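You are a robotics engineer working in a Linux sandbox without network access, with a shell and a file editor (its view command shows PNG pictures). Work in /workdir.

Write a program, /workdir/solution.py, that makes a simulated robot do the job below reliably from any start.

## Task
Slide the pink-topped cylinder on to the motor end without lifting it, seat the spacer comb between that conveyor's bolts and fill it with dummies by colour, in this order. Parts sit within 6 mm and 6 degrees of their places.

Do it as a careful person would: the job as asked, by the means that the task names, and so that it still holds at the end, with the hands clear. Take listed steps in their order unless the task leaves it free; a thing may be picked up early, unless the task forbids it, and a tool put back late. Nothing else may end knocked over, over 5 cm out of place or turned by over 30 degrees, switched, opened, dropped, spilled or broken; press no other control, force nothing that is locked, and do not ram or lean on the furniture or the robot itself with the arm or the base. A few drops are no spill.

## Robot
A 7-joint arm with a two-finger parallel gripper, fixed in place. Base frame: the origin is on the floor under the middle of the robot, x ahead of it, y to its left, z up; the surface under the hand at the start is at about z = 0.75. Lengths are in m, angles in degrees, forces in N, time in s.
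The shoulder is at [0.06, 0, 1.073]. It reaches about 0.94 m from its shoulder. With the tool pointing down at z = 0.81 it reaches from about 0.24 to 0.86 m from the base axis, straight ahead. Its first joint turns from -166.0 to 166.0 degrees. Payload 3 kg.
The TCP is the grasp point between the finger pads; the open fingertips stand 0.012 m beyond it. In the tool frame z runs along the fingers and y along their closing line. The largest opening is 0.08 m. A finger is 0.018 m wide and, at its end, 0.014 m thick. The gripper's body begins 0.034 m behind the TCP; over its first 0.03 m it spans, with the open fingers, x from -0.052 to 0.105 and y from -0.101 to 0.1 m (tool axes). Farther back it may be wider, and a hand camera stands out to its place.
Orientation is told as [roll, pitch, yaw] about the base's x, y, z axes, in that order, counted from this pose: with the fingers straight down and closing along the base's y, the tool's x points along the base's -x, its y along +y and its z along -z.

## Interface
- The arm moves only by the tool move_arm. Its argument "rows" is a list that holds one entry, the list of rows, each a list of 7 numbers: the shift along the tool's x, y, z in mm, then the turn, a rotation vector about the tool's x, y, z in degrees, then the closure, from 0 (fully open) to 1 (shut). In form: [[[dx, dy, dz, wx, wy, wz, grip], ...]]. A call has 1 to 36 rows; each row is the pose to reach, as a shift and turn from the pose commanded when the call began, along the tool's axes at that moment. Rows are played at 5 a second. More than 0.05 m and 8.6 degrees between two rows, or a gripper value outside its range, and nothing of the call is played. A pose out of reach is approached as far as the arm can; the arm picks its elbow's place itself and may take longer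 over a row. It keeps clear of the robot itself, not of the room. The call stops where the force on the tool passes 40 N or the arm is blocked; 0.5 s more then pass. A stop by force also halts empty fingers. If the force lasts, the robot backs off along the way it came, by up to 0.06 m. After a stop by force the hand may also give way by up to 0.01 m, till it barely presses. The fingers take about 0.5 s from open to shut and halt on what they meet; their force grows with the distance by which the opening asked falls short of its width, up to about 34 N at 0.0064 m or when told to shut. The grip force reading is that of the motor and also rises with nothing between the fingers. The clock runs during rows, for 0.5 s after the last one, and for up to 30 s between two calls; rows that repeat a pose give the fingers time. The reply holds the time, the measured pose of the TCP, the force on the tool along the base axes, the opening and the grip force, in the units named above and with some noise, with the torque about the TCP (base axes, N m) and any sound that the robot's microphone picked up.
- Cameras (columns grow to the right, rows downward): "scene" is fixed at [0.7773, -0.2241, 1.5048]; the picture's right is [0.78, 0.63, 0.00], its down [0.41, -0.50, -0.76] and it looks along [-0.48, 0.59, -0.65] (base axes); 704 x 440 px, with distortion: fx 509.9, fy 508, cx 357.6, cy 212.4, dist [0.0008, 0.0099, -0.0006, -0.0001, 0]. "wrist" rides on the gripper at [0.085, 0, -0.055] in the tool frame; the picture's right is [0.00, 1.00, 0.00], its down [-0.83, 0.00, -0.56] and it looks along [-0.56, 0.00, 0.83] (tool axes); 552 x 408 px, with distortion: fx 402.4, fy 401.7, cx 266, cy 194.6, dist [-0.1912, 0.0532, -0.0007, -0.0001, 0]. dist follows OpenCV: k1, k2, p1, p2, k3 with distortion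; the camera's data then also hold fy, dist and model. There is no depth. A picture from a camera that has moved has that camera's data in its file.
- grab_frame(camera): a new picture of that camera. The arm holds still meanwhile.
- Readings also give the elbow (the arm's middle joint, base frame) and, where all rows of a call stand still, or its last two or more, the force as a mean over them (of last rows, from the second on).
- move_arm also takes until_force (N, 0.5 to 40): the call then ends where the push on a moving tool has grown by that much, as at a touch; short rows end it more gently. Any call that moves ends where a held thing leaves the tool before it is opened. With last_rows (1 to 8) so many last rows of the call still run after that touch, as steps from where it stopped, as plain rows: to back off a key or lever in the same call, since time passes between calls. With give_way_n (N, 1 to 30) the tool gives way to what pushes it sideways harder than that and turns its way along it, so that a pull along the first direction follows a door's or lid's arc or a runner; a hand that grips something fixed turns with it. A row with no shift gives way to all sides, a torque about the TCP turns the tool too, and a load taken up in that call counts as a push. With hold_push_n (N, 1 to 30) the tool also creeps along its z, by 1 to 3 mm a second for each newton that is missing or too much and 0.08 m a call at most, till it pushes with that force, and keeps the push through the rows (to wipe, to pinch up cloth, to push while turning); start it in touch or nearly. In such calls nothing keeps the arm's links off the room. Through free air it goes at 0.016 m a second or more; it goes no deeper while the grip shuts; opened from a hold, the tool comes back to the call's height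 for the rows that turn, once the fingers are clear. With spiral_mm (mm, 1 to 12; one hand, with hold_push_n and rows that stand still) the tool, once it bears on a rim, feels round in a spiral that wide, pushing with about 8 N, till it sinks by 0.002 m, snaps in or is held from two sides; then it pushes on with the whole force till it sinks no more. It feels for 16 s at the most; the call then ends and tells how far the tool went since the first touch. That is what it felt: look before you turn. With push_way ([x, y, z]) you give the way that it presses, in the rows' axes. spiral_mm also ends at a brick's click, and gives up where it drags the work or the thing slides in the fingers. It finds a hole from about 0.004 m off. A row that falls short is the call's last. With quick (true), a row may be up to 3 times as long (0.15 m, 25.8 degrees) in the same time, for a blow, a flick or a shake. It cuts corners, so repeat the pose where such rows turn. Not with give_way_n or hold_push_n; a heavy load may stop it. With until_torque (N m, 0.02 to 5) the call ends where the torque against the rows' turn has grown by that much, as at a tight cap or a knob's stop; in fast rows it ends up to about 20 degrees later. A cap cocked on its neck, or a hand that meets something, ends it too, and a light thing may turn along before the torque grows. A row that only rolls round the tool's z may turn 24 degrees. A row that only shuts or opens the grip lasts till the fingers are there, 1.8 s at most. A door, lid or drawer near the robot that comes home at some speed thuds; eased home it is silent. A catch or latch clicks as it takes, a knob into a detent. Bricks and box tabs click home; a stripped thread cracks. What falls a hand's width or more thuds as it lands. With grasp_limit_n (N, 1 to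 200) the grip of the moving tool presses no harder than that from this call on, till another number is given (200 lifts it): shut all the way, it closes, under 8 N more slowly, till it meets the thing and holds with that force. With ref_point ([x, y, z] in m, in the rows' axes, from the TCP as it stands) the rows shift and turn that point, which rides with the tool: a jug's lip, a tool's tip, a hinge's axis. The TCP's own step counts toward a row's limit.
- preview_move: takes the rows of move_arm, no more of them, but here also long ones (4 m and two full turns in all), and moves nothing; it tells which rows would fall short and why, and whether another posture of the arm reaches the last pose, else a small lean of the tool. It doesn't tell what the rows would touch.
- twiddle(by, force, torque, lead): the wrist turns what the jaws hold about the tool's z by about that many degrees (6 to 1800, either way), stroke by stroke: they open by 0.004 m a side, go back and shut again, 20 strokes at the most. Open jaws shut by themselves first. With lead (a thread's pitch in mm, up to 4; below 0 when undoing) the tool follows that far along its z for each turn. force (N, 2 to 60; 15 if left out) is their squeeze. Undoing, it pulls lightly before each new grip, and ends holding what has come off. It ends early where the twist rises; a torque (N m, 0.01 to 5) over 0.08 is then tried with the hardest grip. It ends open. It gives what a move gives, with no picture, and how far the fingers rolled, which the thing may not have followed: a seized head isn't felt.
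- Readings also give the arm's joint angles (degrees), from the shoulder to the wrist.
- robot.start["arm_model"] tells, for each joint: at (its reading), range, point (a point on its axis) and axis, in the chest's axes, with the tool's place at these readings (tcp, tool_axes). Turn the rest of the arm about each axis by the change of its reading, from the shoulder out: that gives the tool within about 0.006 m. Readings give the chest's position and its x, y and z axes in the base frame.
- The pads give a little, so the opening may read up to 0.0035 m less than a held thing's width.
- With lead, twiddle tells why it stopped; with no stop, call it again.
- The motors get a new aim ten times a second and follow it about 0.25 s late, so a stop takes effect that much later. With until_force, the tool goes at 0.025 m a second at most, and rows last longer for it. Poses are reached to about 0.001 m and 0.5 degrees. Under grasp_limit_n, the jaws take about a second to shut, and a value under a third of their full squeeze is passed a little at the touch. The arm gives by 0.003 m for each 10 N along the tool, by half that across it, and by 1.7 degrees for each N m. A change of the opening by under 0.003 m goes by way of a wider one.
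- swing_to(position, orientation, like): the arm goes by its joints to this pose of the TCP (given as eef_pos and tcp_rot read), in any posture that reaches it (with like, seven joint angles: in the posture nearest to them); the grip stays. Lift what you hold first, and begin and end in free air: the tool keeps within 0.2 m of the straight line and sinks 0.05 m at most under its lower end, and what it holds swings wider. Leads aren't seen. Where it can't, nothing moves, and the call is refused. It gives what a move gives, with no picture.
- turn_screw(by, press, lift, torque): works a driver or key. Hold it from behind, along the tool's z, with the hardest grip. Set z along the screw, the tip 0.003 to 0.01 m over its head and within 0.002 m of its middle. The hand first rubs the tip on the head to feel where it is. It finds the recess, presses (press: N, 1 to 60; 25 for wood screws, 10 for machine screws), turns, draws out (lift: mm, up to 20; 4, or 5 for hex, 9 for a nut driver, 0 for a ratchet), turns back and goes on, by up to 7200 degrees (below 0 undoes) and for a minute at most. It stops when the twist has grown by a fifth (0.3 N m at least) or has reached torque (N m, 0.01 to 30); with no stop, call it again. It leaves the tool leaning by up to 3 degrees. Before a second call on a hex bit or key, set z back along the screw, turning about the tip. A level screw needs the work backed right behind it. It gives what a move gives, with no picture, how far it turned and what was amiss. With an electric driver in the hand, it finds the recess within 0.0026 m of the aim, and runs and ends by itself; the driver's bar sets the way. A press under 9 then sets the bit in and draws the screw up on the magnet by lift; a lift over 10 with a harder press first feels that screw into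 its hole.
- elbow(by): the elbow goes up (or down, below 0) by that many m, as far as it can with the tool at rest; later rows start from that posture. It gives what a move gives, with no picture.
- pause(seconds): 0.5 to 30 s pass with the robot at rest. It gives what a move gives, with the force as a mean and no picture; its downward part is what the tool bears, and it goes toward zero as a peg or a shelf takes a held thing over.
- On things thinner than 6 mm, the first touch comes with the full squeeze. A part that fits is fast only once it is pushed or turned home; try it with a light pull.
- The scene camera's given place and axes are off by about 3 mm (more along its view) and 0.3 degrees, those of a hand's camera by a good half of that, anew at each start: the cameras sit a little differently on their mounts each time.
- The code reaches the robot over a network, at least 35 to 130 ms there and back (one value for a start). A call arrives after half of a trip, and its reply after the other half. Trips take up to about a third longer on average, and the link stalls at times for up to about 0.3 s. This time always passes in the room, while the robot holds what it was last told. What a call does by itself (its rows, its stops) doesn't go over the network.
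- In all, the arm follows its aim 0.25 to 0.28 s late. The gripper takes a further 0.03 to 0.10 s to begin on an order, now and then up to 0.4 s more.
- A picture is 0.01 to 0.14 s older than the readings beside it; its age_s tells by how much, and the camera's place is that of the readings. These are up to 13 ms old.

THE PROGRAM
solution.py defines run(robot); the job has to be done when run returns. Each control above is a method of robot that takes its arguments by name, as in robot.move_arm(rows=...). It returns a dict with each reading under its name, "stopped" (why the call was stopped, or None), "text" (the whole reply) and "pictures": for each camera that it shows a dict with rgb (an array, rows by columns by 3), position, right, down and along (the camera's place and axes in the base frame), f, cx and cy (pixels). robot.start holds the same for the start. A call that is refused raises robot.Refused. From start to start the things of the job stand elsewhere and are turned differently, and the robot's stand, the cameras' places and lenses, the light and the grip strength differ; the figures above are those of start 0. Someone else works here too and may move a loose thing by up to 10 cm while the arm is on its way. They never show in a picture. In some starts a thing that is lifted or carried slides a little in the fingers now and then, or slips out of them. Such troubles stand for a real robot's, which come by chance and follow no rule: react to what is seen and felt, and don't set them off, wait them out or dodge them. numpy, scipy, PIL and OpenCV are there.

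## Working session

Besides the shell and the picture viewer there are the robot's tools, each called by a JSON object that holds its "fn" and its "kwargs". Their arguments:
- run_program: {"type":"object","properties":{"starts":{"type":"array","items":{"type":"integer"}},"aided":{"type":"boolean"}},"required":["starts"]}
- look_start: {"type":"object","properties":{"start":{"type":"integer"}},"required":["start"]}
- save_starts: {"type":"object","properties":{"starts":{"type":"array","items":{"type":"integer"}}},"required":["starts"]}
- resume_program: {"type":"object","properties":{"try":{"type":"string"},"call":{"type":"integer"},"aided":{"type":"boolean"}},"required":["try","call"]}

Start 0 reads:
time: 0.0
eef_pos: [0.3634, 0.3303, 1.0633]
tcp_rot: [0.0, 0.0, 0.0]
contact_force: [0.1, -1.1, -0.1]
wrist_torque: [-0.01, 0.0, 0.03]
grip_width: 0.08
grasp_force: 0.0
joint angles: [45.5, -16.5, 1.8, 137.8, 0.6, 58.7, 47.0]
elbow: [0.0522, -0.0026, 1.3975]
chest position: [0.0, 0.0001, 1.0732]
chest axes: [[1.0, 0.0, 0.0], [0.0, 1.0, 0.0], [0.0, 0.0, 1.0]]
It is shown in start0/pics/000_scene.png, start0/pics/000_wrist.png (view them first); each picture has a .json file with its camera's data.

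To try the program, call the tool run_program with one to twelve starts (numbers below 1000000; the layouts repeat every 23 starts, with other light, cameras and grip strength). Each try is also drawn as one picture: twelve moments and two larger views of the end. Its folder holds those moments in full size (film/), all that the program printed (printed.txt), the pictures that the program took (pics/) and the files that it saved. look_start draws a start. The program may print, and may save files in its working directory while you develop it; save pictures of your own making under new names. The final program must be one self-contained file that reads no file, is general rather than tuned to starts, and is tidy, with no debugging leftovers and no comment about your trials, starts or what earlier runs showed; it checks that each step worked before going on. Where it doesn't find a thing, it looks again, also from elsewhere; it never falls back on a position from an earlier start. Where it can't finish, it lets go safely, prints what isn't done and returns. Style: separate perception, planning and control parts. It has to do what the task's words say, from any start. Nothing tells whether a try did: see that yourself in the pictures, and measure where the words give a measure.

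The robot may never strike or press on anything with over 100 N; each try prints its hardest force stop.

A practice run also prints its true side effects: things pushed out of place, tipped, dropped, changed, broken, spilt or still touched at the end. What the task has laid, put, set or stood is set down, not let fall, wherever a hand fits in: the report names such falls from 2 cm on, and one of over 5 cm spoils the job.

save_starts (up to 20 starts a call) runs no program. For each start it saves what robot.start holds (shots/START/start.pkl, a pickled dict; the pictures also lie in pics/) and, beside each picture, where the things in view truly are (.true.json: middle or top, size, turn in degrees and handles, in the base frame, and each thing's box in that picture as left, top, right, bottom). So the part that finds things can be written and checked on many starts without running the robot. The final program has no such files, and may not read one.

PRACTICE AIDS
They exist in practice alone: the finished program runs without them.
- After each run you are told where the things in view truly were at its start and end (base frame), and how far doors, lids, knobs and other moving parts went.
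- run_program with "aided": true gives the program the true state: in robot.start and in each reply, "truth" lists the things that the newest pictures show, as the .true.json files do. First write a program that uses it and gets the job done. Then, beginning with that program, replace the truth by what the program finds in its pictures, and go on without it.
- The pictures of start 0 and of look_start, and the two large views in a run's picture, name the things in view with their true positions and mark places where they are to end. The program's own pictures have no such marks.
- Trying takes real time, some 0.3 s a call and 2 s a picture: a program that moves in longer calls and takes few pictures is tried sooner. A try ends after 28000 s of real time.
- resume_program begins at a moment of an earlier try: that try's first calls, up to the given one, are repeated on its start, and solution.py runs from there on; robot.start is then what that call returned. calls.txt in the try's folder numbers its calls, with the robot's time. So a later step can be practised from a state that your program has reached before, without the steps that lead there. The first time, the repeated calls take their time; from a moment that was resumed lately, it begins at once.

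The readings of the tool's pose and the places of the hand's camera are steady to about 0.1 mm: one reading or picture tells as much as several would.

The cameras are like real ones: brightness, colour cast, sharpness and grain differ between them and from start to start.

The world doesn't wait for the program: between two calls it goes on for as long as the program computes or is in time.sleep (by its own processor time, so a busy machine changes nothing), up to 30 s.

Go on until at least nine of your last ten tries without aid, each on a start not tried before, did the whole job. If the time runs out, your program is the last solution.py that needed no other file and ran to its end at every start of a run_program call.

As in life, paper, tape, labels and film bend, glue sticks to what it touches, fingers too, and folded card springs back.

```bash
cd /workdir; ls -laR . | head -50; cat start0/pics/*.json
```

```text
.:
total 16
drwxr-xr-x  4 agent agent 4096 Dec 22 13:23 .
drwxr-xr-x 22 root  root  4096 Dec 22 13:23 ..
drwxr-xr-x  2 agent agent 4096 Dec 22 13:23 pics
drwxr-xr-x  3 agent agent 4096 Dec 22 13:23 start0

./pics:
total 8
drwxr-xr-x 2 agent agent 4096 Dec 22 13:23 .
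drwxr-xr-x 4 agent agent 4096 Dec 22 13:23 ..

./start0:
total 12
drwxr-xr-x 3 agent agent 4096 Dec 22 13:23 .
drwxr-xr-x 4 agent agent 4096 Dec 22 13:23 ..
drwxr-xr-x 2 agent agent 4096 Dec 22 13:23 pics

./start0/pics:
total 768
drwxr-xr-x 2 agent agent   4096 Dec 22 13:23 .
drwxr-xr-x 3 agent agent   4096 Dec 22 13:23 ..
-rw-r--r-- 1 agent agent    276 Jan  1  1970 000_scene.json
-rw-r--r-- 1 agent agent 426088 Jan  1  1970 000_scene.png
-rw-r--r-- 1 agent agent    276 Jan  1  1970 000_wrist.json
-rw-r--r-- 1 agent agent 338485 Jan  1  1970 000_wrist.png
{"position": [0.7773, -0.2241, 1.5048], "right": [0.7785, 0.6277, 0.0], "down": [0.406, -0.5035, -0.7627], "along": [-0.4787, 0.5937, -0.6468], "f": 509.9, "cx": 357.6, "cy": 212.4, "fy": 508.0, "dist": [0.0008, 0.0099, -0.0006, -0.0001, 0], "model": "radial", "age_s": 0.084}{"position": [0.2769, 0.3297, 1.1172], "right": [0.0002, 1.0, -0.0015], "down": [0.8261, 0.0007, 0.5635], "along": [0.5635, -0.0014, -0.8261], "f": 402.4, "cx": 266.0, "cy": 194.6, "fy": 401.7, "dist": [-0.1912, 0.0532, -0.0007, -0.0001, 0], "model": "radial", "age_s": 0.039}
```

View /workdir/start0/pics/000_scene.png

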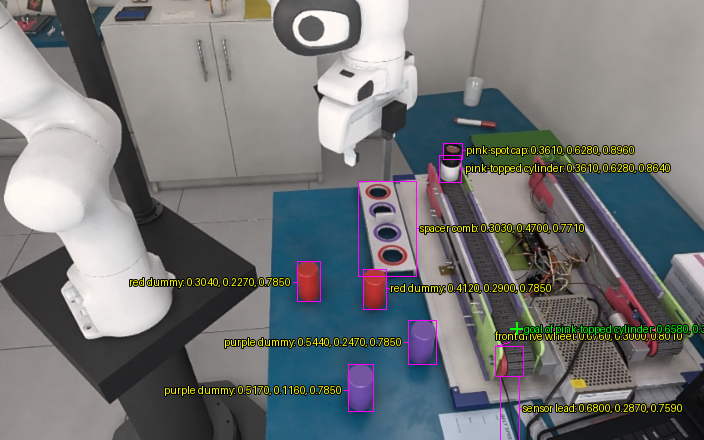

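View /workdir/start0/pics/000_wrist.png

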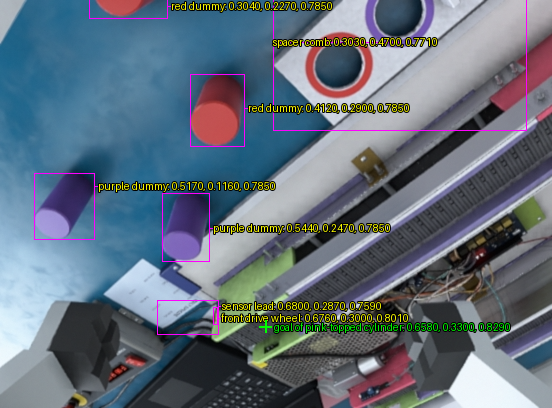

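{"fn": "save_starts", "kwargs": {"starts": [0,1,2,3,4,5,6,7,8,9,10,11,12,13,14,15,16,17,18,19]}}

```text
shots/0: start.pkl, pics/000_scene.true.json, pics/000_wrist.true.json
shots/1: start.pkl, pics/000_scene.true.json, pics/000_wrist.true.json
shots/2: start.pkl, pics/000_scene.true.json, pics/000_wrist.true.json
shots/3: start.pkl, pics/000_scene.true.json, pics/000_wrist.true.json
shots/4: start.pkl, pics/000_scene.true.json, pics/000_wrist.true.json
shots/5: start.pkl, pics/000_scene.true.json, pics/000_wrist.true.json
shots/6: start.pkl, pics/000_scene.true.json, pics/000_wrist.true.json
shots/7: start.pkl, pics/000_scene.true.json, pics/000_wrist.true.json
shots/8: start.pkl, pics/000_scene.true.json, pics/000_wrist.true.json
shots/9: start.pkl, pics/000_scene.true.json, pics/000_wrist.true.json
shots/10: start.pkl, pics/000_scene.true.json, pics/000_wrist.true.json
shots/11: start.pkl, pics/000_scene.true.json, pics/000_wrist.true.json
shots/12: start.pkl, pics/000_scene.true.json, pics/000_wrist.true.json
shots/13: start.pkl, pics/000_scene.true.json, pics/000_wrist.true.json
shots/14: start.pkl, pics/000_scene.true.json, pics/000_wrist.true.json
shots/15: start.pkl, pics/000_scene.true.json, pics/000_wrist.true.json
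shots/16: start.pkl, pics/000_scene.true.json, pics/000_wrist.true.json
shots/17: start.pkl, pics/000_scene.true.json, pics/000_wrist.true.json
shots/18: start.pkl, pics/000_scene.true.json, pics/000_wrist.true.json
shots/19: start.pkl, pics/000_scene.true.json, pics/000_wrist.true.json
```

{"fn": "save_starts", "kwargs": {"starts": [20,21,22]}}

```text
shots/20: start.pkl, pics/000_scene.true.json, pics/000_wrist.true.json
shots/21: start.pkl, pics/000_scene.true.json, pics/000_wrist.true.json
shots/22: start.pkl, pics/000_scene.true.json, pics/000_wrist.true.json
```

```bash
cd /workdir; ls shots/0 shots/0/pics pics; cat shots/0/pics/000_scene.true.json; echo; cat shots/0/pics/000_wrist.true.json; echo; python3 -c "
import pickle
d=pickle.load(open('shots/0/start.pkl','rb'))
for k,v in d.items():
    if k!='pictures': print(k,':',v)
for c,p in d['pictures'].items():
    print(c,{k:(v if k!='rgb' else v.shape) for k,v in p.items()})
"; nproc; free -g; python3 -V; pip list 2>/dev/null
```

```text
pics:

shots/0:
pics
start.pkl

shots/0/pics:
000_scene.json
000_scene.png
000_scene.true.json
000_wrist.json
000_wrist.png
000_wrist.true.json
{"time_s": 0.0, "things": [{"name": "pink-topped cylinder", "centre": [0.361, 0.628, 0.864], "size": [0.04, 0.04, 0.07], "yaw": -45.0, "tilt": 0, "foot_top_z": [0.829, 0.899], "box": [439, 155, 461, 182]}, {"name": "spacer comb", "centre": [0.303, 0.47, 0.771], "size": [0.292, 0.081, 0.043], "yaw": -45.0, "tilt": 0, "foot_top_z": [0.75, 0.793], "box": [358, 181, 416, 276]}, {"name": "red dummy", "centre": [0.304, 0.227, 0.785], "size": [0.04, 0.04, 0.07], "yaw": 1.0, "tilt": 0, "foot_top_z": [0.75, 0.82], "box": [297, 261, 320, 301]}, {"name": "purple dummy", "centre": [0.544, 0.247, 0.785], "size": [0.04, 0.04, 0.07], "yaw": -144.0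, "tilt": 0, "foot_top_z": [0.75, 0.82], "box": [408, 320, 436, 364]}, {"name": "purple dummy", "centre": [0.517, 0.116, 0.785], "size": [0.04, 0.04, 0.07], "yaw": -110.0, "tilt": 0, "foot_top_z": [0.75, 0.82], "box": [348, 364, 373, 411]}, {"name": "red dummy", "centre": [0.412, 0.29, 0.785], "size": [0.04, 0.04, 0.07], "yaw": 171.0, "tilt": 0, "foot_top_z": [0.75, 0.82], "box": [363, 269, 386, 309]}, {"name": "pink-spot cap", "centre": [0.361, 0.628, 0.896], "size": [0.037, 0.037, 0.012], "yaw": -45.0, "tilt": 0, "foot_top_z": [0.89, 0.902], "box": [443, 143, 462, 159]}, {"name": "front drive wheel", "centre": [0.676, 0.3, 0.801], "moves": "turns", "axis": [0.71, 0.71, 0.0], "pivot": [0.681, 0.304, 0.801], "now": 0.0, "shut_open": [0.0, 360.0], "box": [495, 346, 523, 376]}, {"name": "sensor lead", "centre": [0.68, 0.287, 0.759], "corners": [[0.611, 0.413, 0.765], [0.605, 0.403, 0.764], [0.775, 0.171, 0.755], [0.775, 0.171, 0.755]], "top_z": 0.765, "box": [500, 376, 519, 442]}]}
{"time_s": 0.0, "things": [{"name": "pink-topped cylinder", "centre": [0.361, 0.628, 0.864], "size": [0.04, 0.04, 0.07], "yaw": -45.0, "tilt": 0, "foot_top_z": [0.829, 0.899]}, {"name": "spacer comb", "centre": [0.303, 0.47, 0.771], "size": [0.292, 0.081, 0.043], "yaw": -45.0, "tilt": 0, "foot_top_z": [0.75, 0.793], "box": [273, -42, 526, 130]}, {"name": "red dummy", "centre": [0.304, 0.227, 0.785], "size": [0.04, 0.04, 0.07], "yaw": 1.0, "tilt": 0, "foot_top_z": [0.75, 0.82], "box": [89, -39, 167, 18]}, {"name": "purple dummy", "centre": [0.544, 0.247, 0.785], "size": [0.04, 0.04, 0.07], "yaw": -144.0, "tilt": 0, "foot_top_z": [0.75, 0.82], "box": [162, 193, 209, 261]}, {"name": "purple dummy", "centre": [0.517, 0.116, 0.785], "size": [0.04, 0.04, 0.07], "yaw": -110.0, "tilt": 0, "foot_top_z":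 [0.75, 0.82], "box": [34, 173, 94, 239]}, {"name": "red dummy", "centre": [0.412, 0.29, 0.785], "size": [0.04, 0.04, 0.07], "yaw": 171.0, "tilt": 0, "foot_top_z": [0.75, 0.82], "box": [190, 74, 244, 146]}, {"name": "pink-spot cap", "centre": [0.361, 0.628, 0.896], "size": [0.037, 0.037, 0.012], "yaw": -45.0, "tilt": 0, "foot_top_z": [0.89, 0.902]}, {"name": "front drive wheel", "centre": [0.676, 0.3, 0.801], "moves": "turns", "axis": [0.71, 0.71, 0.0], "pivot": [0.681, 0.304, 0.801], "now": 0.0, "shut_open": [0.0, 360.0], "box": [213, 307, 217, 324]}, {"name": "sensor lead", "centre": [0.68, 0.287, 0.759], "corners": [[0.611, 0.413, 0.765], [0.605, 0.403, 0.764], [0.775, 0.171, 0.755], [0.775, 0.171, 0.755]], "top_z": 0.765, "box": [157, 300, 218, 334]}]}
stopped : None
text : time: 0.0
eef_pos: [0.3634, 0.3303, 1.0633]
tcp_rot: [0.0, 0.0, 0.0]
contact_force: [0.1, -1.1, -0.1]
wrist_torque: [-0.01, 0.0, 0.03]
grip_width: 0.08
grasp_force: 0.0
joint angles: [45.5, -16.5, 1.8, 137.8, 0.6, 58.7, 47.0]
elbow: [0.0522, -0.0026, 1.3975]
chest position: [0.0, 0.0001, 1.0732]
chest axes: [[1.0, 0.0, 0.0], [0.0, 1.0, 0.0], [0.0, 0.0, 1.0]]
time : 0.0
eef_pos : [0.3634, 0.3303, 1.0633]
tcp_rot : [0.0, 0.0, 0.0]
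contact_force : [0.1, -1.1, -0.1]
wrist_torque : [-0.01, 0.0, 0.03]
grip_width : 0.08
grasp_force : 0.0
joint angles : [45.5, -16.5, 1.8, 137.8, 0.6, 58.7, 47.0]
elbow : [0.0522, -0.0026, 1.3975]
chest position : [0.0, 0.0001, 1.0732]
chest axes : [[1.0, 0.0, 0.0], [0.0, 1.0, 0.0], [0.0, 0.0, 1.0]]
arm_model : {'at': [45.53, -16.46, 1.82, 137.78, 0.61, 58.69, 46.95], 'range': [[-164.0, 164.0], [-99.0, 99.0], [-164.0, 164.0], [6.0, 174.0], [-164.0, 164.0], [-33.0, 179.0], [-209.0, 119.0]], 'point': [[0.06, 0.0, 0.0], [0.06, 0.0, 0.0], [-0.0027, -0.0639, 0.303], [0.0508, -0.0056, 0.3264], [0.3033, 0.266, 0.1973], [0.3033, 0.266, 0.1973], [0.3634, 0.3303, 0.0903]], 'axis': [[0.0, 0.0, 1.0], [-0.7136, 0.7006, 0.0], [-0.1986, -0.2022, 0.959], [-0.7345, 0.6786, -0.009], [0.5831, 0.6243, -0.5198], [-0.7308, 0.6826, 0.0], [-0.0002, -0.0001, -1.0]], 'slides': [False, False, False, False, False, False, False], 'tcp': [0.3634, 0.3303, -0.0097], 'tool_axes': [[-1.0, 0.0, 0.0002], [0.0, 1.0, -0.0001], [-0.0002, -0.0001, -1.0]]}
scene {'position': array([ 0.7773, -0.2241,  1.5048]), 'right': array([0.7785, 0.6277, 0.    ]), 'down': array([ 0.406 , -0.5035, -0.7627]), 'along': array([-0.4787,  0.5937, -0.6468]), 'f': 509.9, 'cx': 357.6, 'cy': 212.4, 'fy': 508.0, 'dist': array([ 0.0008,  0.0099, -0.0006, -0.0001,  0.    ]), 'model': 'radial', 'age_s': 0.084, 'rgb': (440, 704, 3)}
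wrist {'position': array([0.2769, 0.3297, 1.1172]), 'right': array([ 2.0e-04,  1.0e+00, -1.5e-03]), 'down': array([8.261e-01, 7.000e-04, 5.635e-01]), 'along': array([ 0.5635, -0.0014, -0.8261]), 'f': 402.4, 'cx': 266.0, 'cy': 194.6, 'fy': 401.7, 'dist': array([-1.912e-01,  5.320e-02, -7.000e-04, -1.000e-04,  0.000e+00]), 'model': 'radial', 'age_s': 0.039, 'rgb': (408, 552, 3)}
2
               total        used        free      shared  buff/cache   available
Mem:               3           0           3           0           0           3
Swap:              0           0           0
Python 3.13.15
```

```bash
cd /workdir; cat > summ.py <<'E'
import pickle,json,numpy as np
for s in range(23):
    d=pickle.load(open(f'shots/{s}/start.pkl','rb'))
    t=json.load(open(f'shots/{s}/pics/000_scene.true.json'))['things']
    print(s,'tcp',d['eef_pos'],d['tcp_rot'],'chest',d['chest position'],'cam',d['pictures']['scene']['position'],d['pictures']['scene']['f'],d['pictures']['scene']['rgb'].shape,d['pictures']['wrist']['f'],d['pictures']['wrist']['rgb'].shape)
    for x in t:
        if x['name'] not in('pink-spot cap','sensor lead'): print('    ',x['name'],x['centre'],x.get('size'),x.get('yaw'),x.get('axis',''),x.get('pivot',''))
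E
python3 summ.py
python3 -c "
import cv2,numpy as np,scipy
print(cv2.__version__,np.__version__,scipy.__version__)
for k in range(2):
  ims=[cv2.imread(f'shots/{min(s,22)}/pics/000_scene.png') for s in range(12*k,12*k+12)]
  cv2.imwrite(f'/tmp/m{k}.png',np.vstack([np.hstack(ims[i*3:i*3+3]) for i in range(4)]))
"
```

```text
0 tcp [0.3634, 0.3303, 1.0633] [0.0, 0.0, 0.0] chest [0.0, 0.0001, 1.0732] cam [ 0.7773 -0.2241  1.5048] 509.9 (440, 704, 3) 402.4 (408, 552, 3)
     pink-topped cylinder [0.361, 0.628, 0.864] [0.04, 0.04, 0.07] -45.0  
     spacer comb [0.303, 0.47, 0.771] [0.292, 0.081, 0.043] -45.0  
     red dummy [0.304, 0.227, 0.785] [0.04, 0.04, 0.07] 1.0  
     purple dummy [0.544, 0.247, 0.785] [0.04, 0.04, 0.07] -144.0  
     purple dummy [0.517, 0.116, 0.785] [0.04, 0.04, 0.07] -110.0  
     red dummy [0.412, 0.29, 0.785] [0.04, 0.04, 0.07] 171.0  
     front drive wheel [0.676, 0.3, 0.801] None None [0.71, 0.71, 0.0] [0.681, 0.304, 0.801]
1 tcp [0.3237, 0.4566, 1.0615] [0.0, 0.0, 0.0] chest [-0.0002, 0.0, 1.0729] cam [ 0.8822 -0.0981  1.4388] 535.4 (440, 704, 3) 402.4 (408, 552, 3)
     pink-topped cylinder [0.396, 0.734, 0.864] [0.04, 0.04, 0.07] -45.0  
     spacer comb [0.339, 0.576, 0.771] [0.292, 0.081, 0.043] -45.0  
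     red dummy [0.453, 0.268, 0.785] [0.04, 0.04, 0.07] -98.0  
     purple dummy [0.605, 0.29, 0.785] [0.04, 0.04, 0.07] -112.0  
     purple dummy [0.428, 0.366, 0.785] [0.04, 0.04, 0.07] -14.0  
     red dummy [0.516, 0.406, 0.785] [0.04, 0.04, 0.07] -137.0  
2 tcp [0.3154, 0.4624, 1.1051] [0.0, 0.0, 0.0] chest [0.0, 0.0, 1.073] cam [0.7496 0.9207 1.5495] 607.9 (440, 704, 3) 402.4 (408, 552, 3)
     pink-topped cylinder [0.432, 0.628, 0.864] [0.04, 0.04, 0.07] -45.0  
     spacer comb [0.3, 0.364, 0.771] [0.292, 0.081, 0.043] 139.0  
     red dummy [0.485, 0.324, 0.785] [0.04, 0.04, 0.07] -34.0  
     purple dummy [0.579, 0.139, 0.785] [0.04, 0.04, 0.07] -89.0  
     purple dummy [0.639, 0.206, 0.785] [0.04, 0.04, 0.07] 158.0  
     red dummy [0.48, 0.215, 0.785] [0.04, 0.04, 0.07] 167.0  
     front idler wheel [0.411, 0.636, 0.801] None None [0.71, 0.71, 0.0] [0.415, 0.64, 0.801]
3 tcp [0.2629, 0.4752, 1.0953] [0.0, 0.0, 0.0] chest [0.0001, -0.0, 1.0731] cam [0.6483 0.9753 1.4701] 598.3 (440, 704, 3) 402.4 (408, 552, 3)
     pink-topped cylinder [0.467, 0.593, 0.864] [0.04, 0.04, 0.07] -45.0  
     spacer comb [0.401, 0.414, 0.771] [0.292, 0.081, 0.043] -44.0  
     red dummy [0.522, 0.238, 0.785] [0.04, 0.04, 0.07] 43.0  
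     purple dummy [0.661, 0.031, 0.785] [0.04, 0.04, 0.07] -26.0  
     purple dummy [0.668, 0.142, 0.785] [0.04, 0.04, 0.07] -32.0  
     red dummy [0.557, 0.166, 0.785] [0.04, 0.04, 0.07] -52.0  
     front idler wheel [0.446, 0.601, 0.801] None None [0.71, 0.71, 0.0] [0.451, 0.605, 0.801]
4 tcp [0.2151, 0.4941, 1.0555] [0.0, 0.0, 0.0] chest [0.0, -0.0, 1.0729] cam [1.0445 0.0642 1.546 ] 440.5 (440, 704, 3) 402.4 (408, 552, 3)
     pink-topped cylinder [0.502, 0.628, 0.864] [0.04, 0.04, 0.07] -45.0  
     spacer comb [0.411, 0.42, 0.771] [0.292, 0.081, 0.043] -53.0  
     red dummy [0.755, 0.119, 0.785] [0.04, 0.04, 0.07] -145.0  
     purple dummy [0.594, 0.144, 0.785] [0.04, 0.04, 0.07] -25.0  
     purple dummy [0.678, 0.196, 0.785] [0.04, 0.04, 0.07] -86.0  
     red dummy [0.552, 0.29, 0.785] [0.04, 0.04, 0.07] -142.0  
     front idler wheel [0.482, 0.636, 0.801] None None [0.71, 0.71, 0.0] [0.486, 0.64, 0.801]
5 tcp [0.3768, 0.0826, 1.1294] [0.0, 0.0, 0.1] chest [0.0, 0.0002, 1.073] cam [-0.0102  0.623   1.625 ] 449.5 (440, 704, 3) 402.4 (408, 552, 3)
     pink-topped cylinder [0.396, 0.593, 0.864] [0.04, 0.04, 0.07] -45.0  
     spacer comb [0.291, 0.381, 0.771] [0.292, 0.081, 0.043] -19.0  
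     red dummy [0.673, 0.068, 0.785] [0.04, 0.04, 0.07] -100.0  
     purple dummy [0.443, 0.157, 0.785] [0.04, 0.04, 0.07] 173.0  
     purple dummy [0.525, 0.235, 0.785] [0.04, 0.04, 0.07] -172.0  
     red dummy [0.456, 0.28, 0.785] [0.04, 0.04, 0.07] 37.0  
6 tcp [0.199, 0.3872, 1.1015] [0.0, 0.0, 0.0] chest [0.0001, -0.0, 1.0728] cam [1.0401 0.0933 1.4322] 486.7 (440, 704, 3) 402.4 (408, 552, 3)
     pink-topped cylinder [0.396, 0.664, 0.864] [0.04, 0.04, 0.07] -45.0  
     spacer comb [0.306, 0.488, 0.771] [0.292, 0.081, 0.043] -50.0  
     red dummy [0.539, 0.212, 0.785] [0.04, 0.04, 0.07] -60.0  
     purple dummy [0.47, 0.18, 0.785] [0.04, 0.04, 0.07] 5.0  
     purple dummy [0.53, 0.316, 0.785] [0.04, 0.04, 0.07] -91.0  
     red dummy [0.407, 0.321, 0.785] [0.04, 0.04, 0.07] 116.0  
     front idler wheel [0.376, 0.672, 0.801] None None [0.71, 0.71, 0.0] [0.38, 0.676, 0.801]
7 tcp [0.3955, -0.2808, 1.0834] [0.0, 0.0, 0.0] chest [0.0001, -0.0, 1.073] cam [0.9138 0.352  1.5854] 525.1 (440, 704, 3) 402.4 (408, 552, 3)
     pink-topped cylinder [0.65, 0.139, 0.864] [0.04, 0.04, 0.07] -90.0  
     spacer comb [0.499, 0.054, 0.771] [0.292, 0.081, 0.043] -89.0  
     red dummy [0.476, -0.181, 0.785] [0.04, 0.04, 0.07] 119.0  
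     purple dummy [0.382, -0.121, 0.785] [0.04, 0.04, 0.07] -144.0  
     purple dummy [0.399, 0.031, 0.785] [0.04, 0.04, 0.07] 162.0  
     red dummy [0.486, -0.318, 0.785] [0.04, 0.04, 0.07] 118.0  
     front drive wheel [0.641, -0.316, 0.801] None None [1.0, 0.0, 0.0] [0.647, -0.316, 0.801]
     front belt selector [0.546, -0.522, 0.802] None None [0.0, 0.0, -1.0] [0.546, -0.522, 0.792]
     speed table note [0.569, -0.421, 0.751] None None  
     power switch [0.609, -0.51, 0.796] None None [0.0, 1.0, 0.0] [0.609, -0.51, 0.795]
     rear belt selector [0.546, -0.588, 0.802] None None [0.0, 0.0, -1.0] [0.546, -0.588, 0.792]
     pin note [0.662, -0.411, 0.75] None None  
     control lead [0.729, -0.337, 0.788] None None  
8 tcp [0.4387, 0.0003, 1.086] [0.0, 0.0, 0.0] chest [-0.0001, -0.0001, 1.0731] cam [-0.2161  0.5835  1.5857] 453.7 (440, 704, 3) 402.4 (408, 552, 3)
     pink-topped cylinder [0.325, 0.664, 0.864] [0.04, 0.04, 0.07] -45.0  
     spacer comb [0.224, 0.458, 0.771] [0.292, 0.081, 0.043] 115.0  
     red dummy [0.469, 0.307, 0.785] [0.04, 0.04, 0.07] 53.0  
     purple dummy [0.395, 0.266, 0.785] [0.04, 0.04, 0.07] 134.0  
     purple dummy [0.566, 0.11, 0.785] [0.04, 0.04, 0.07] 112.0  
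     red dummy [0.358, 0.318, 0.785] [0.04, 0.04, 0.07] 17.0  
     front belt selector [0.72, 0.123, 0.802] None None [0.0, 0.0, -1.0] [0.72, 0.123, 0.792]
     rear belt selector [0.766, 0.077, 0.802] None None [0.0, 0.0, -1.0] [0.766, 0.077, 0.792]
9 tcp [0.4067, 0.127, 1.0899] [0.0, 0.0, 0.0] chest [-0.0, -0.0, 1.0731] cam [-0.1378  0.7579  1.5499] 471.6 (440, 704, 3) 402.4 (408, 552, 3)
     pink-topped cylinder [0.361, 0.699, 0.864] [0.04, 0.04, 0.07] -45.0  
     spacer comb [0.257, 0.475, 0.771] [0.292, 0.081, 0.043] -55.0  
     red dummy [0.418, 0.334, 0.785] [0.04, 0.04, 0.07] 122.0  
     purple dummy [0.575, 0.197, 0.785] [0.04, 0.04, 0.07] -67.0  
     purple dummy [0.517, 0.335, 0.785] [0.04, 0.04, 0.07] 111.0  
     red dummy [0.45, 0.271, 0.785] [0.04, 0.04, 0.07] -166.0  
10 tcp [0.3309, 0.3103, 1.1044] [0.0, 0.0, 0.0] chest [0.0002, -0.0001, 1.0731] cam [1.2301 0.2852 1.3938] 529.6 (440, 704, 3) 402.4 (408, 552, 3)
     pink-topped cylinder [0.467, 0.522, 0.864] [0.04, 0.04, 0.07] -45.0  
     spacer comb [0.354, 0.313, 0.771] [0.292, 0.081, 0.043] -35.0  
     red dummy [0.511, 0.167, 0.785] [0.04, 0.04, 0.07] -68.0  
     purple dummy [0.634, 0.023, 0.785] [0.04, 0.04, 0.07] 17.0  
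     purple dummy [0.734, -0.021, 0.785] [0.04, 0.04, 0.07] -103.0  
     red dummy [0.577, 0.201, 0.785] [0.04, 0.04, 0.07] 61.0  
     front idler wheel [0.447, 0.53, 0.801] None None [0.71, 0.71, 0.0] [0.451, 0.534, 0.801]
11 tcp [0.314, 0.3698, 1.1048] [0.0, 0.0, 0.0] chest [-0.0002, -0.0, 1.073] cam [1.1174 0.077  1.3652] 512.3 (440, 704, 3) 402.4 (408, 552, 3)
     pink-topped cylinder [0.396, 0.664, 0.864] [0.04, 0.04, 0.07] -45.0  
     spacer comb [0.339, 0.506, 0.771] [0.292, 0.081, 0.043] -45.0  
     red dummy [0.503, 0.277, 0.785] [0.04, 0.04, 0.07] -39.0  
     purple dummy [0.66, 0.145, 0.785] [0.04, 0.04, 0.07] 162.0  
     purple dummy [0.523, 0.351, 0.785] [0.04, 0.04, 0.07] -104.0  
     red dummy [0.383, 0.271, 0.785] [0.04, 0.04, 0.07] -16.0  
     front idler wheel [0.376, 0.672, 0.801] None None [0.71, 0.71, 0.0] [0.38, 0.676, 0.801]
12 tcp [0.3128, -0.3706, 1.1244] [0.0, 0.0, 0.0] chest [0.0002, 0.0002, 1.073] cam [0.1846 0.3621 1.6568] 430.4 (440, 704, 3) 402.4 (408, 552, 3)
     pink-topped cylinder [0.65, 0.139, 0.864] [0.04, 0.04, 0.07] -90.0  
     spacer comb [0.403, 0.071, 0.771] [0.292, 0.081, 0.043] 47.0  
     red dummy [0.472, -0.266, 0.785] [0.04, 0.04, 0.07] 45.0  
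     purple dummy [0.353, -0.251, 0.785] [0.04, 0.04, 0.07] 106.0  
     purple dummy [0.488, -0.108, 0.785] [0.04, 0.04, 0.07] 135.0  
     red dummy [0.476, -0.193, 0.785] [0.04, 0.04, 0.07] -106.0  
     front belt selector [0.546, -0.522, 0.802] None None [0.0, 0.0, -1.0] [0.546, -0.522, 0.792]
13 tcp [0.336, 0.4478, 1.0914] [0.0, 0.0, 0.0] chest [-0.0001, 0.0, 1.0727] cam [0.5801 0.9907 1.4424] 606.6 (440, 704, 3) 402.4 (408, 552, 3)
     pink-topped cylinder [0.502, 0.558, 0.864] [0.04, 0.04, 0.07] -45.0  
     spacer comb [0.408, 0.373, 0.771] [0.292, 0.081, 0.043] -41.0  
     red dummy [0.57, 0.158, 0.785] [0.04, 0.04, 0.07] -38.0  
     purple dummy [0.776, 0.025, 0.785] [0.04, 0.04, 0.07] -61.0  
     purple dummy [0.63, 0.204, 0.785] [0.04, 0.04, 0.07] 62.0  
     red dummy [0.659, 0.126, 0.785] [0.04, 0.04, 0.07] -116.0  
     front idler wheel [0.482, 0.565, 0.801] None None [0.71, 0.71, 0.0] [0.486, 0.57, 0.801]
14 tcp [0.4709, -0.0906, 1.134] [0.0, 0.0, 0.0] chest [0.0002, -0.0001, 1.0729] cam [0.0031 0.5229 1.6609] 463.2 (440, 704, 3) 402.4 (408, 552, 3)
     pink-topped cylinder [0.467, 0.593, 0.864] [0.04, 0.04, 0.07] -45.0  
     spacer comb [0.368, 0.392, 0.771] [0.292, 0.081, 0.043] -46.0  
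     red dummy [0.588, 0.194, 0.785] [0.04, 0.04, 0.07] -7.0  
     purple dummy [0.516, 0.214, 0.785] [0.04, 0.04, 0.07] -48.0  
     purple dummy [0.552, 0.323, 0.785] [0.04, 0.04, 0.07] -135.0  
     red dummy [0.738, 0.056, 0.785] [0.04, 0.04, 0.07] -129.0  
15 tcp [0.4526, 0.0116, 1.1189] [0.0, 0.0, 0.0] chest [-0.0, 0.0, 1.0728] cam [0.3051 0.8455 1.6609] 507.9 (440, 704, 3) 402.4 (408, 552, 3)
     pink-topped cylinder [0.502, 0.628, 0.864] [0.04, 0.04, 0.07] -45.0  
     spacer comb [0.436, 0.356, 0.771] [0.292, 0.081, 0.043] 175.0  
     red dummy [0.602, 0.204, 0.785] [0.04, 0.04, 0.07] 7.0  
     purple dummy [0.753, 0.199, 0.785] [0.04, 0.04, 0.07] -41.0  
     purple dummy [0.672, 0.239, 0.785] [0.04, 0.04, 0.07] 125.0  
     red dummy [0.691, 0.111, 0.785] [0.04, 0.04, 0.07] 103.0  
16 tcp [0.3521, 0.3232, 1.1327] [0.0, 0.0, 0.0] chest [0.0002, -0.0, 1.0732] cam [0.0473 0.8484 1.5954] 495.1 (440, 704, 3) 402.4 (408, 552, 3)
     pink-topped cylinder [0.432, 0.699, 0.864] [0.04, 0.04, 0.07] -45.0  
     spacer comb [0.375, 0.547, 0.771] [0.292, 0.081, 0.043] -45.0  
     red dummy [0.4, 0.386, 0.785] [0.04, 0.04, 0.07] -131.0  
     purple dummy [0.586, 0.14, 0.785] [0.04, 0.04, 0.07] 143.0  
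     purple dummy [0.577, 0.343, 0.785] [0.04, 0.04, 0.07] 153.0  
     red dummy [0.535, 0.212, 0.785] [0.04, 0.04, 0.07] -173.0  
17 tcp [0.3947, -0.0034, 1.128] [0.0, 0.0, 0.0] chest [0.0001, 0.0, 1.0729] cam [ 0.8291 -0.2034  1.6126] 487.6 (440, 704, 3) 402.4 (408, 552, 3)
     pink-topped cylinder [0.467, 0.522, 0.864] [0.04, 0.04, 0.07] -45.0  
     spacer comb [0.357, 0.291, 0.771] [0.292, 0.081, 0.043] -49.0  
     red dummy [0.538, 0.235, 0.785] [0.04, 0.04, 0.07] 140.0  
     purple dummy [0.549, 0.15, 0.785] [0.04, 0.04, 0.07] -48.0  
     purple dummy [0.575, 0.03, 0.785] [0.04, 0.04, 0.07] -157.0  
     red dummy [0.661, 0.076, 0.785] [0.04, 0.04, 0.07] 1.0  
18 tcp [0.4584, -0.0726, 1.1243] [0.0, 0.0, 0.0] chest [-0.0001, -0.0001, 1.0731] cam [-0.1721  0.5925  1.5141] 542.0 (440, 704, 3) 402.4 (408, 552, 3)
     pink-topped cylinder [0.502, 0.628, 0.864] [0.04, 0.04, 0.07] -45.0  
     spacer comb [0.413, 0.38, 0.771] [0.292, 0.081, 0.043] -50.0  
     red dummy [0.571, 0.116, 0.785] [0.04, 0.04, 0.07] 52.0  
     purple dummy [0.735, 0.112, 0.785] [0.04, 0.04, 0.07] 167.0  
     purple dummy [0.653, 0.238, 0.785] [0.04, 0.04, 0.07] 165.0  
     red dummy [0.541, 0.23, 0.785] [0.04, 0.04, 0.07] 174.0  
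19 tcp [0.3506, 0.3356, 1.097] [0.0, 0.0, 0.0] chest [-0.0001, 0.0001, 1.0731] cam [ 0.7232 -0.2085  1.5741] 448.8 (440, 704, 3) 402.4 (408, 552, 3)
     pink-topped cylinder [0.432, 0.628, 0.864] [0.04, 0.04, 0.07] -45.0  
     spacer comb [0.374, 0.47, 0.771] [0.292, 0.081, 0.043] -45.0  
     red dummy [0.309, 0.361, 0.785] [0.04, 0.04, 0.07] 90.0  
     purple dummy [0.575, 0.067, 0.785] [0.04, 0.04, 0.07] -61.0  
     purple dummy [0.546, 0.168, 0.785] [0.04, 0.04, 0.07] -62.0  
     red dummy [0.502, 0.256, 0.785] [0.04, 0.04, 0.07] -169.0  
     front idler wheel [0.411, 0.636, 0.801] None None [0.71, 0.71, 0.0] [0.415, 0.64, 0.801]
20 tcp [0.3893, -0.0247, 1.0949] [0.0, 0.0, 0.0] chest [0.0001, 0.0002, 1.0732] cam [-0.105   0.7187  1.5352] 535.0 (440, 704, 3) 402.4 (408, 552, 3)
     pink-topped cylinder [0.467, 0.664, 0.864] [0.04, 0.04, 0.07] -45.0  
     spacer comb [0.406, 0.415, 0.771] [0.292, 0.081, 0.043] -67.0  
     red dummy [0.605, 0.214, 0.785] [0.04, 0.04, 0.07] -18.0  
     purple dummy [0.562, 0.287, 0.785] [0.04, 0.04, 0.07] -75.0  
     purple dummy [0.699, 0.237, 0.785] [0.04, 0.04, 0.07] 61.0  
     red dummy [0.698, 0.121, 0.785] [0.04, 0.04, 0.07] 131.0  
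21 tcp [0.4319, 0.1895, 1.0792] [0.0, 0.0, 0.1] chest [0.0001, -0.0001, 1.073] cam [0.4223 0.9633 1.4923] 557.9 (440, 704, 3) 402.4 (408, 552, 3)
     pink-topped cylinder [0.431, 0.558, 0.864] [0.04, 0.04, 0.07] -45.0  
     spacer comb [0.383, 0.382, 0.771] [0.292, 0.081, 0.043] -47.0  
     red dummy [0.332, 0.291, 0.785] [0.04, 0.04, 0.07] 156.0  
     purple dummy [0.519, 0.139, 0.785] [0.04, 0.04, 0.07] 49.0  
     purple dummy [0.529, 0.217, 0.785] [0.04, 0.04, 0.07] 57.0  
     red dummy [0.666, 0.073, 0.785] [0.04, 0.04, 0.07] 54.0  
     front drive wheel [0.747, 0.23, 0.801] None None [0.71, 0.71, 0.0] [0.751, 0.234, 0.801]
22 tcp [0.3082, 0.4558, 1.0642] [0.0, 0.0, 0.0] chest [-0.0001, 0.0001, 1.073] cam [ 0.3884 -0.4198  1.4026] 604.1 (440, 704, 3) 402.4 (408, 552, 3)
     pink-topped cylinder [0.502, 0.628, 0.864] [0.04, 0.04, 0.07] -45.0  
     spacer comb [0.399, 0.397, 0.771] [0.292, 0.081, 0.043] -29.0  
     red dummy [0.631, 0.271, 0.785] [0.04, 0.04, 0.07] 148.0  
     purple dummy [0.685, 0.121, 0.785] [0.04, 0.04, 0.07] 134.0  
     purple dummy [0.58, 0.163, 0.785] [0.04, 0.04, 0.07] 176.0  
     red dummy [0.719, 0.185, 0.785] [0.04, 0.04, 0.07] 43.0  
     front idler wheel [0.482, 0.636, 0.801] None None [0.71, 0.71, 0.0] [0.486, 0.64, 0.801]
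4.12.0 2.3.5 1.16.1
```

View /tmp/m0.png

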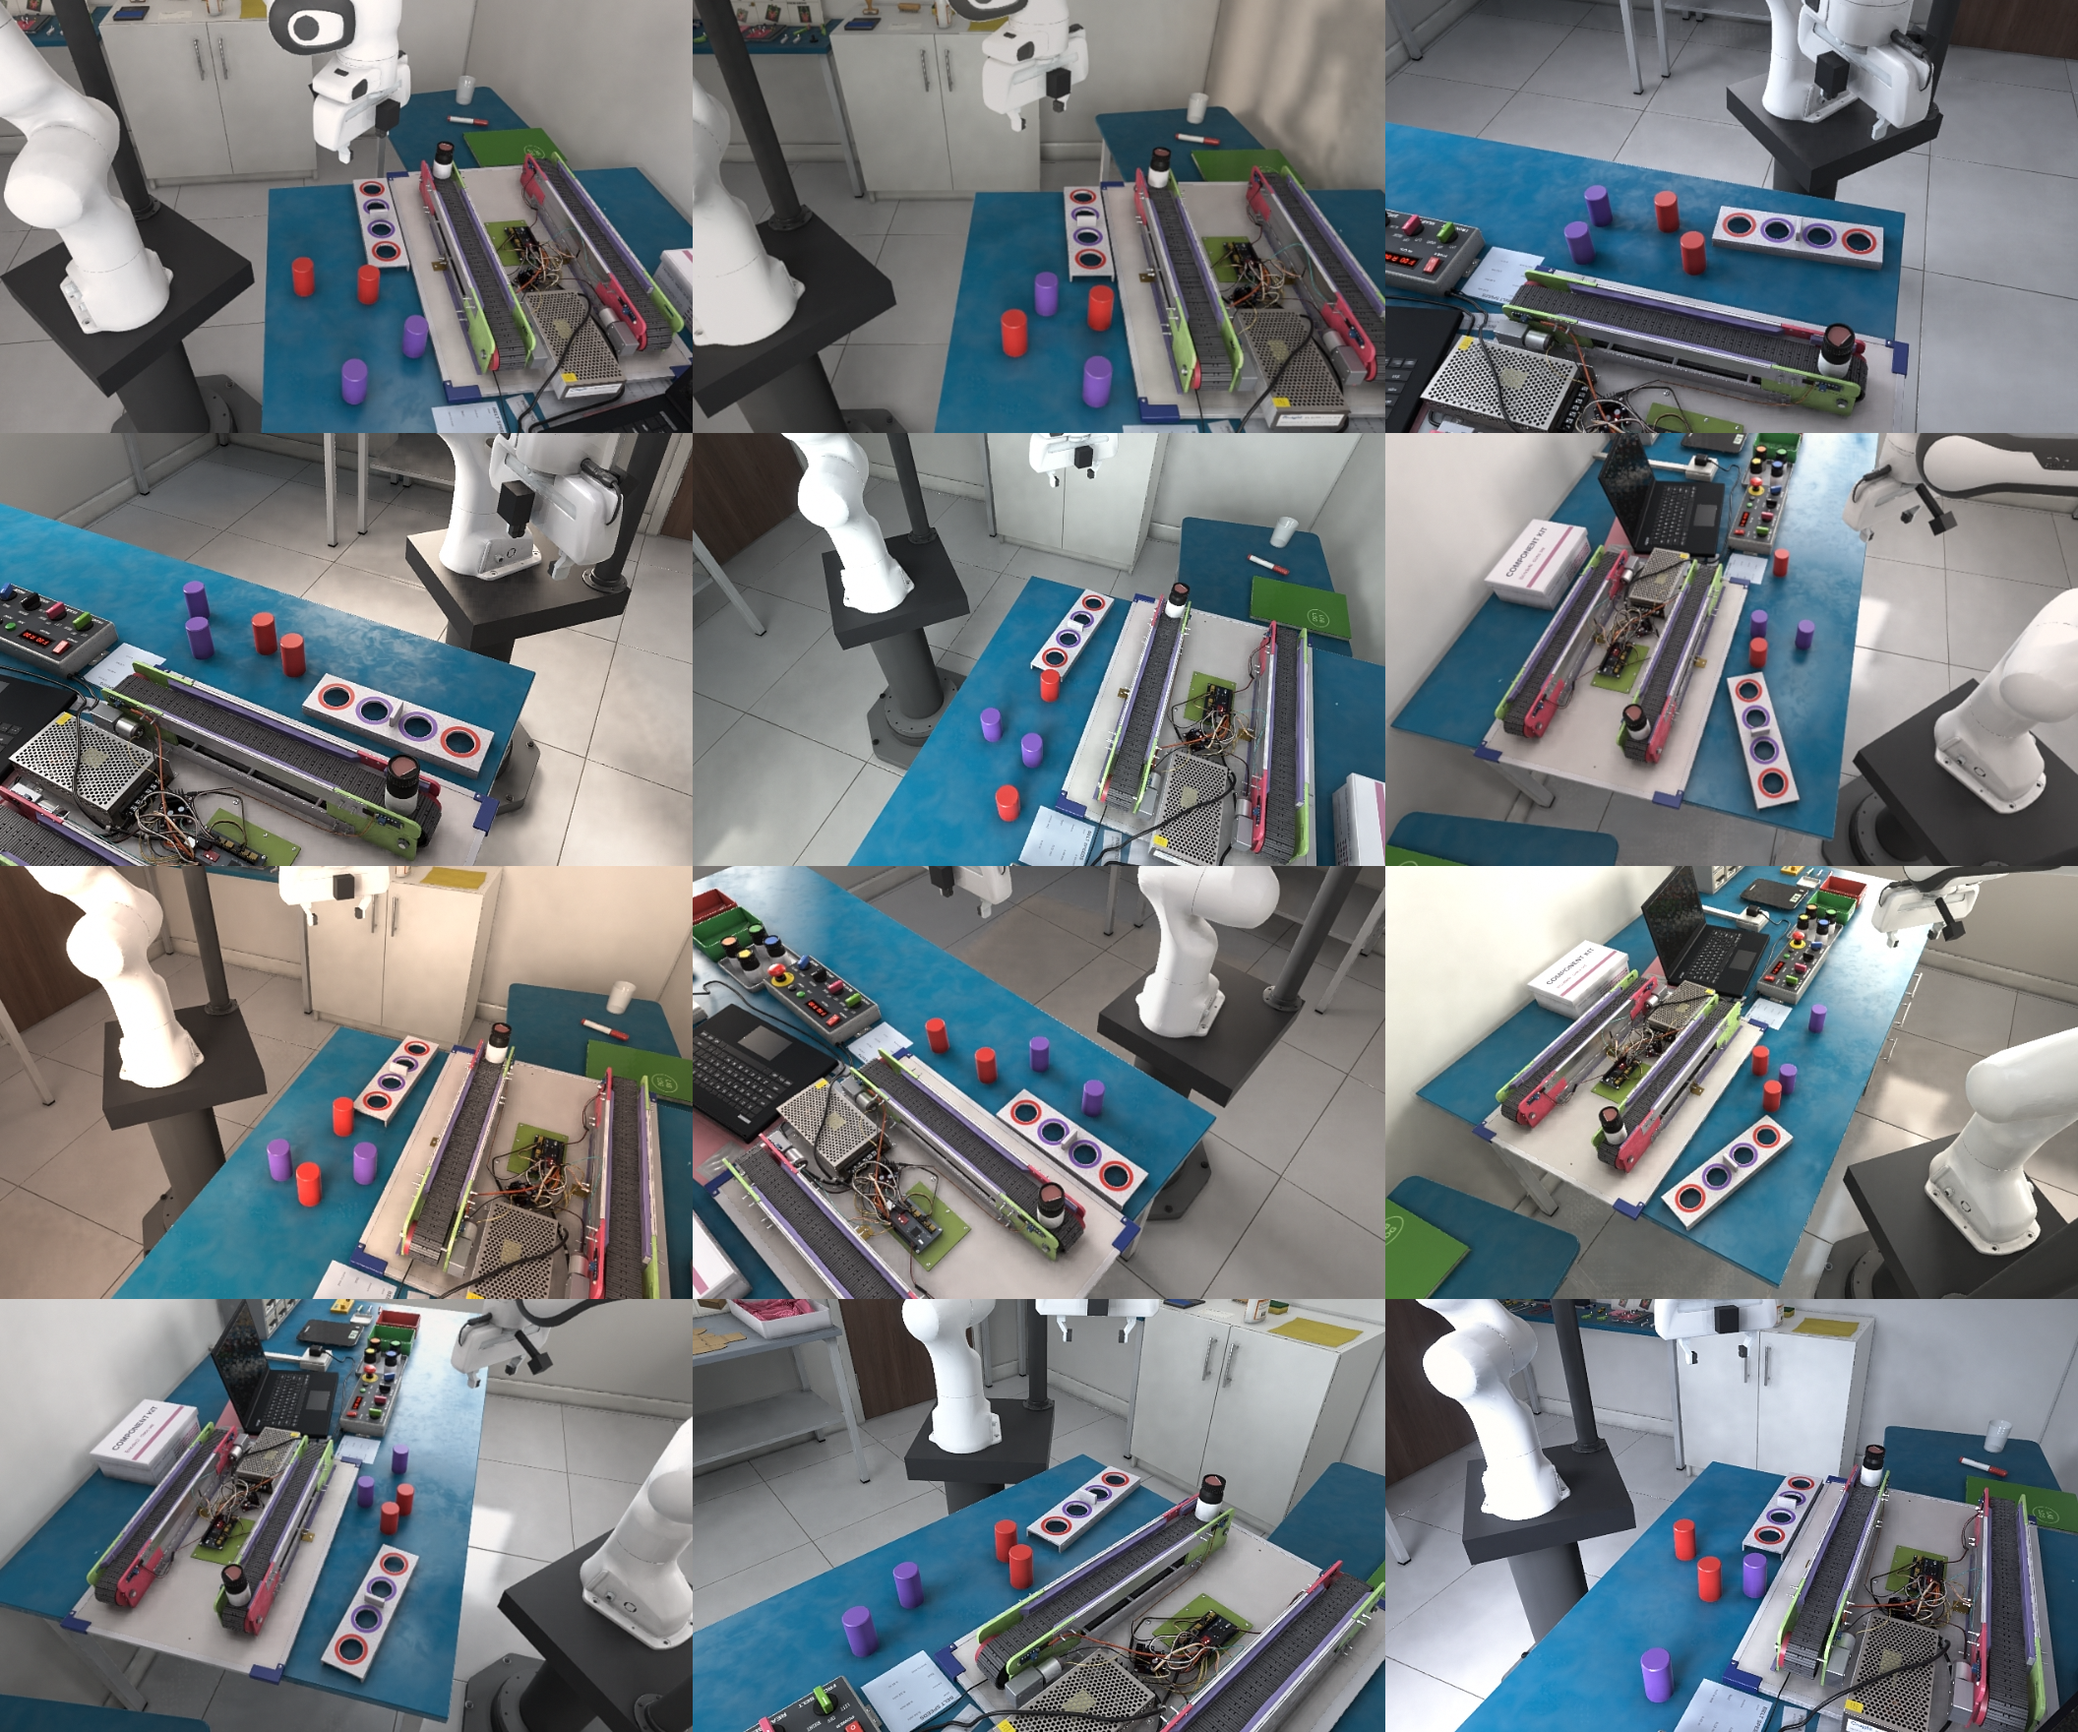

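{"fn": "look_start", "kwargs": {"start": 7}}

```text
time: 0.0
eef_pos: [0.3955, -0.2808, 1.0834]
tcp_rot: [0.0, 0.0, 0.0]
contact_force: [-0.4, 0.2, 0.2]
wrist_torque: [0.0, 0.01, 0.04]
grip_width: 0.08
grasp_force: 0.1
joint angles: [8.5, -27.7, -44.0, 136.8, -20.8, 65.4, -23.0]
elbow: [-0.0256, -0.0721, 1.3802]
chest position: [0.0001, -0.0, 1.073]
chest axes: [[1.0, 0.0, 0.0], [0.0, 1.0, 0.0], [0.0, 0.0, 1.0]]
pictures: runs/003_start7/pics/000_scene.png, runs/003_start7/pics/000_wrist.png
```

{"fn": "look_start", "kwargs": {"start": 12}}

```text
time: 0.0
eef_pos: [0.3128, -0.3706, 1.1244]
tcp_rot: [0.0, 0.0, 0.0]
contact_force: [-0.6, 0.6, 0.3]
wrist_torque: [0.04, -0.02, -0.01]
grip_width: 0.0799
grasp_force: 0.1
joint angles: [-1.1, -29.7, -47.1, 130.2, -22.4, 72.3, -37.1]
elbow: [-0.0488, -0.0584, 1.3749]
chest position: [0.0002, 0.0002, 1.073]
chest axes: [[1.0, 0.0, 0.0], [0.0, 1.0, 0.0], [0.0, 0.0, 1.0]]
pictures: runs/004_start12/pics/000_scene.png, runs/004_start12/pics/000_wrist.png
```

```bash
cd /workdir; ls -R runs; python3 -c "
import cv2,numpy as np
a=cv2.imread('runs/003_start7/pics/000_scene.png');b=cv2.imread('runs/004_start12/pics/000_scene.png')
cv2.imwrite('/tmp/a.png',cv2.resize(np.vstack([a,b]),None,fx=2,fy=2,interpolation=cv2.INTER_CUBIC))"; cat shots/7/pics/000_wrist.true.json
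```

```text
runs:
003_start7
004_start12

runs/003_start7:
pics

runs/003_start7/pics:
000_scene.json
000_scene.png
000_wrist.json
000_wrist.png

runs/004_start12:
pics

runs/004_start12/pics:
000_scene.json
000_scene.png
000_wrist.json
000_wrist.png
{"time_s": 0.0, "things": [{"name": "pink-topped cylinder", "centre": [0.65, 0.139, 0.864], "size": [0.04, 0.04, 0.07], "yaw": -90.0, "tilt": 0, "foot_top_z": [0.829, 0.899]}, {"name": "spacer comb", "centre": [0.499, 0.054, 0.771], "size": [0.292, 0.081, 0.043], "yaw": -89.0, "tilt": 0, "foot_top_z": [0.75, 0.793], "box": [427, 102, 569, 181]}, {"name": "red dummy", "centre": [0.476, -0.181, 0.785], "size": [0.04, 0.04, 0.07], "yaw": 119.0, "tilt": 0, "foot_top_z": [0.75, 0.82], "box": [341, 97, 397, 165]}, {"name": "purple dummy", "centre": [0.382, -0.121, 0.785], "size": [0.04, 0.04, 0.07], "yaw": -144.0, "tilt": 0, "foot_top_z": [0.75, 0.82], "box": [410, 6, 485, 70]}, {"name": "purple dummy", "centre": [0.399, 0.031, 0.785], "size": [0.04, 0.04, 0.07], "yaw": 162.0, "tilt": 0, "foot_top_z": [0.75, 0.82], "box": [543, 37, 566, 80]}, {"name": "red dummy", "centre": [0.486, -0.318, 0.785], "size": [0.04, 0.04, 0.07], "yaw": 118.0, "tilt": 0, "foot_top_z": [0.75, 0.82], "box": [202, 106, 248, 173]}, {"name": "front drive wheel", "centre": [0.641, -0.316, 0.801], "moves": "turns", "axis": [1.0, 0.0, 0.0], "pivot": [0.647, -0.316, 0.801], "now": 0.0, "shut_open": [0.0, 360.0], "box": [211, 238, 224, 266]}, {"name": "front belt selector", "centre": [0.546, -0.522, 0.802], "handles": [[0.546, -0.522, 0.807]], "moves": "turns", "axis": [0.0, 0.0, -1.0], "pivot": [0.546, -0.522, 0.792], "now": 0.0, "shut_open": [-45.0, 45.0], "box": [30, 181, 59, 217]}, {"name": "speed table note", "centre": [0.569, -0.421, 0.751], "corners": [[0.621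, -0.471, 0.75], [0.622, -0.371, 0.75], [0.517, -0.371, 0.75], [0.516, -0.471, 0.75]], "top_z": 0.751, "own_corners": [[0.517, -0.371, 0.75], [0.516, -0.471, 0.75], [0.621, -0.471, 0.75], [0.622, -0.371, 0.75]], "lies_open": 1.0, "box": [96, 150, 192, 225]}, {"name": "sensor lead", "centre": [0.634, -0.328, 0.759], "corners": [[0.673, -0.19, 0.765], [0.662, -0.193, 0.764], [0.619, -0.477, 0.755], [0.619, -0.477, 0.755]], "top_z": 0.765, "box": [108, 223, 224, 238]}, {"name": "power switch", "centre": [0.609, -0.51, 0.796], "handles": [[0.61, -0.51, 0.8]], "moves": "turns", "axis": [0.0, 1.0, 0.0], "pivot": [0.609, -0.51, 0.795], "now": 11.0, "shut_open": [-11.0, 11.0], "box": [60, 231, 79, 248]}, {"name": "rear belt selector", "centre": [0.546, -0.588, 0.802], "handles": [[0.546, -0.588, 0.807]], "moves": "turns", "axis": [0.0, 0.0, -1.0], "pivot": [0.546, -0.588, 0.792], "now": 0.0, "shut_open": [-45.0, 45.0], "box": [-24, 182, 8, 216]}, {"name": "pin note", "centre": [0.662, -0.411, 0.75], "corners": [[0.686, -0.452, 0.75], [0.668, -0.363, 0.75], [0.638, -0.369, 0.75], [0.655, -0.458, 0.75]], "top_z": 0.751, "own_corners": [[0.638, -0.369, 0.75], [0.655, -0.458, 0.75], [0.686, -0.452, 0.75], [0.668, -0.363, 0.75]], "lies_open": 1.0, "box": [130, 235, 200, 260]}, {"name": "control lead", "centre": [0.729, -0.337, 0.788], "corners": [[0.831, -0.208, 0.794], [0.83, -0.198, 0.785], [0.631, -0.476, 0.759], [0.631, -0.476, 0.759]], "top_z": 0.808, "box": [110, 231, 318, 361]}]}
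```

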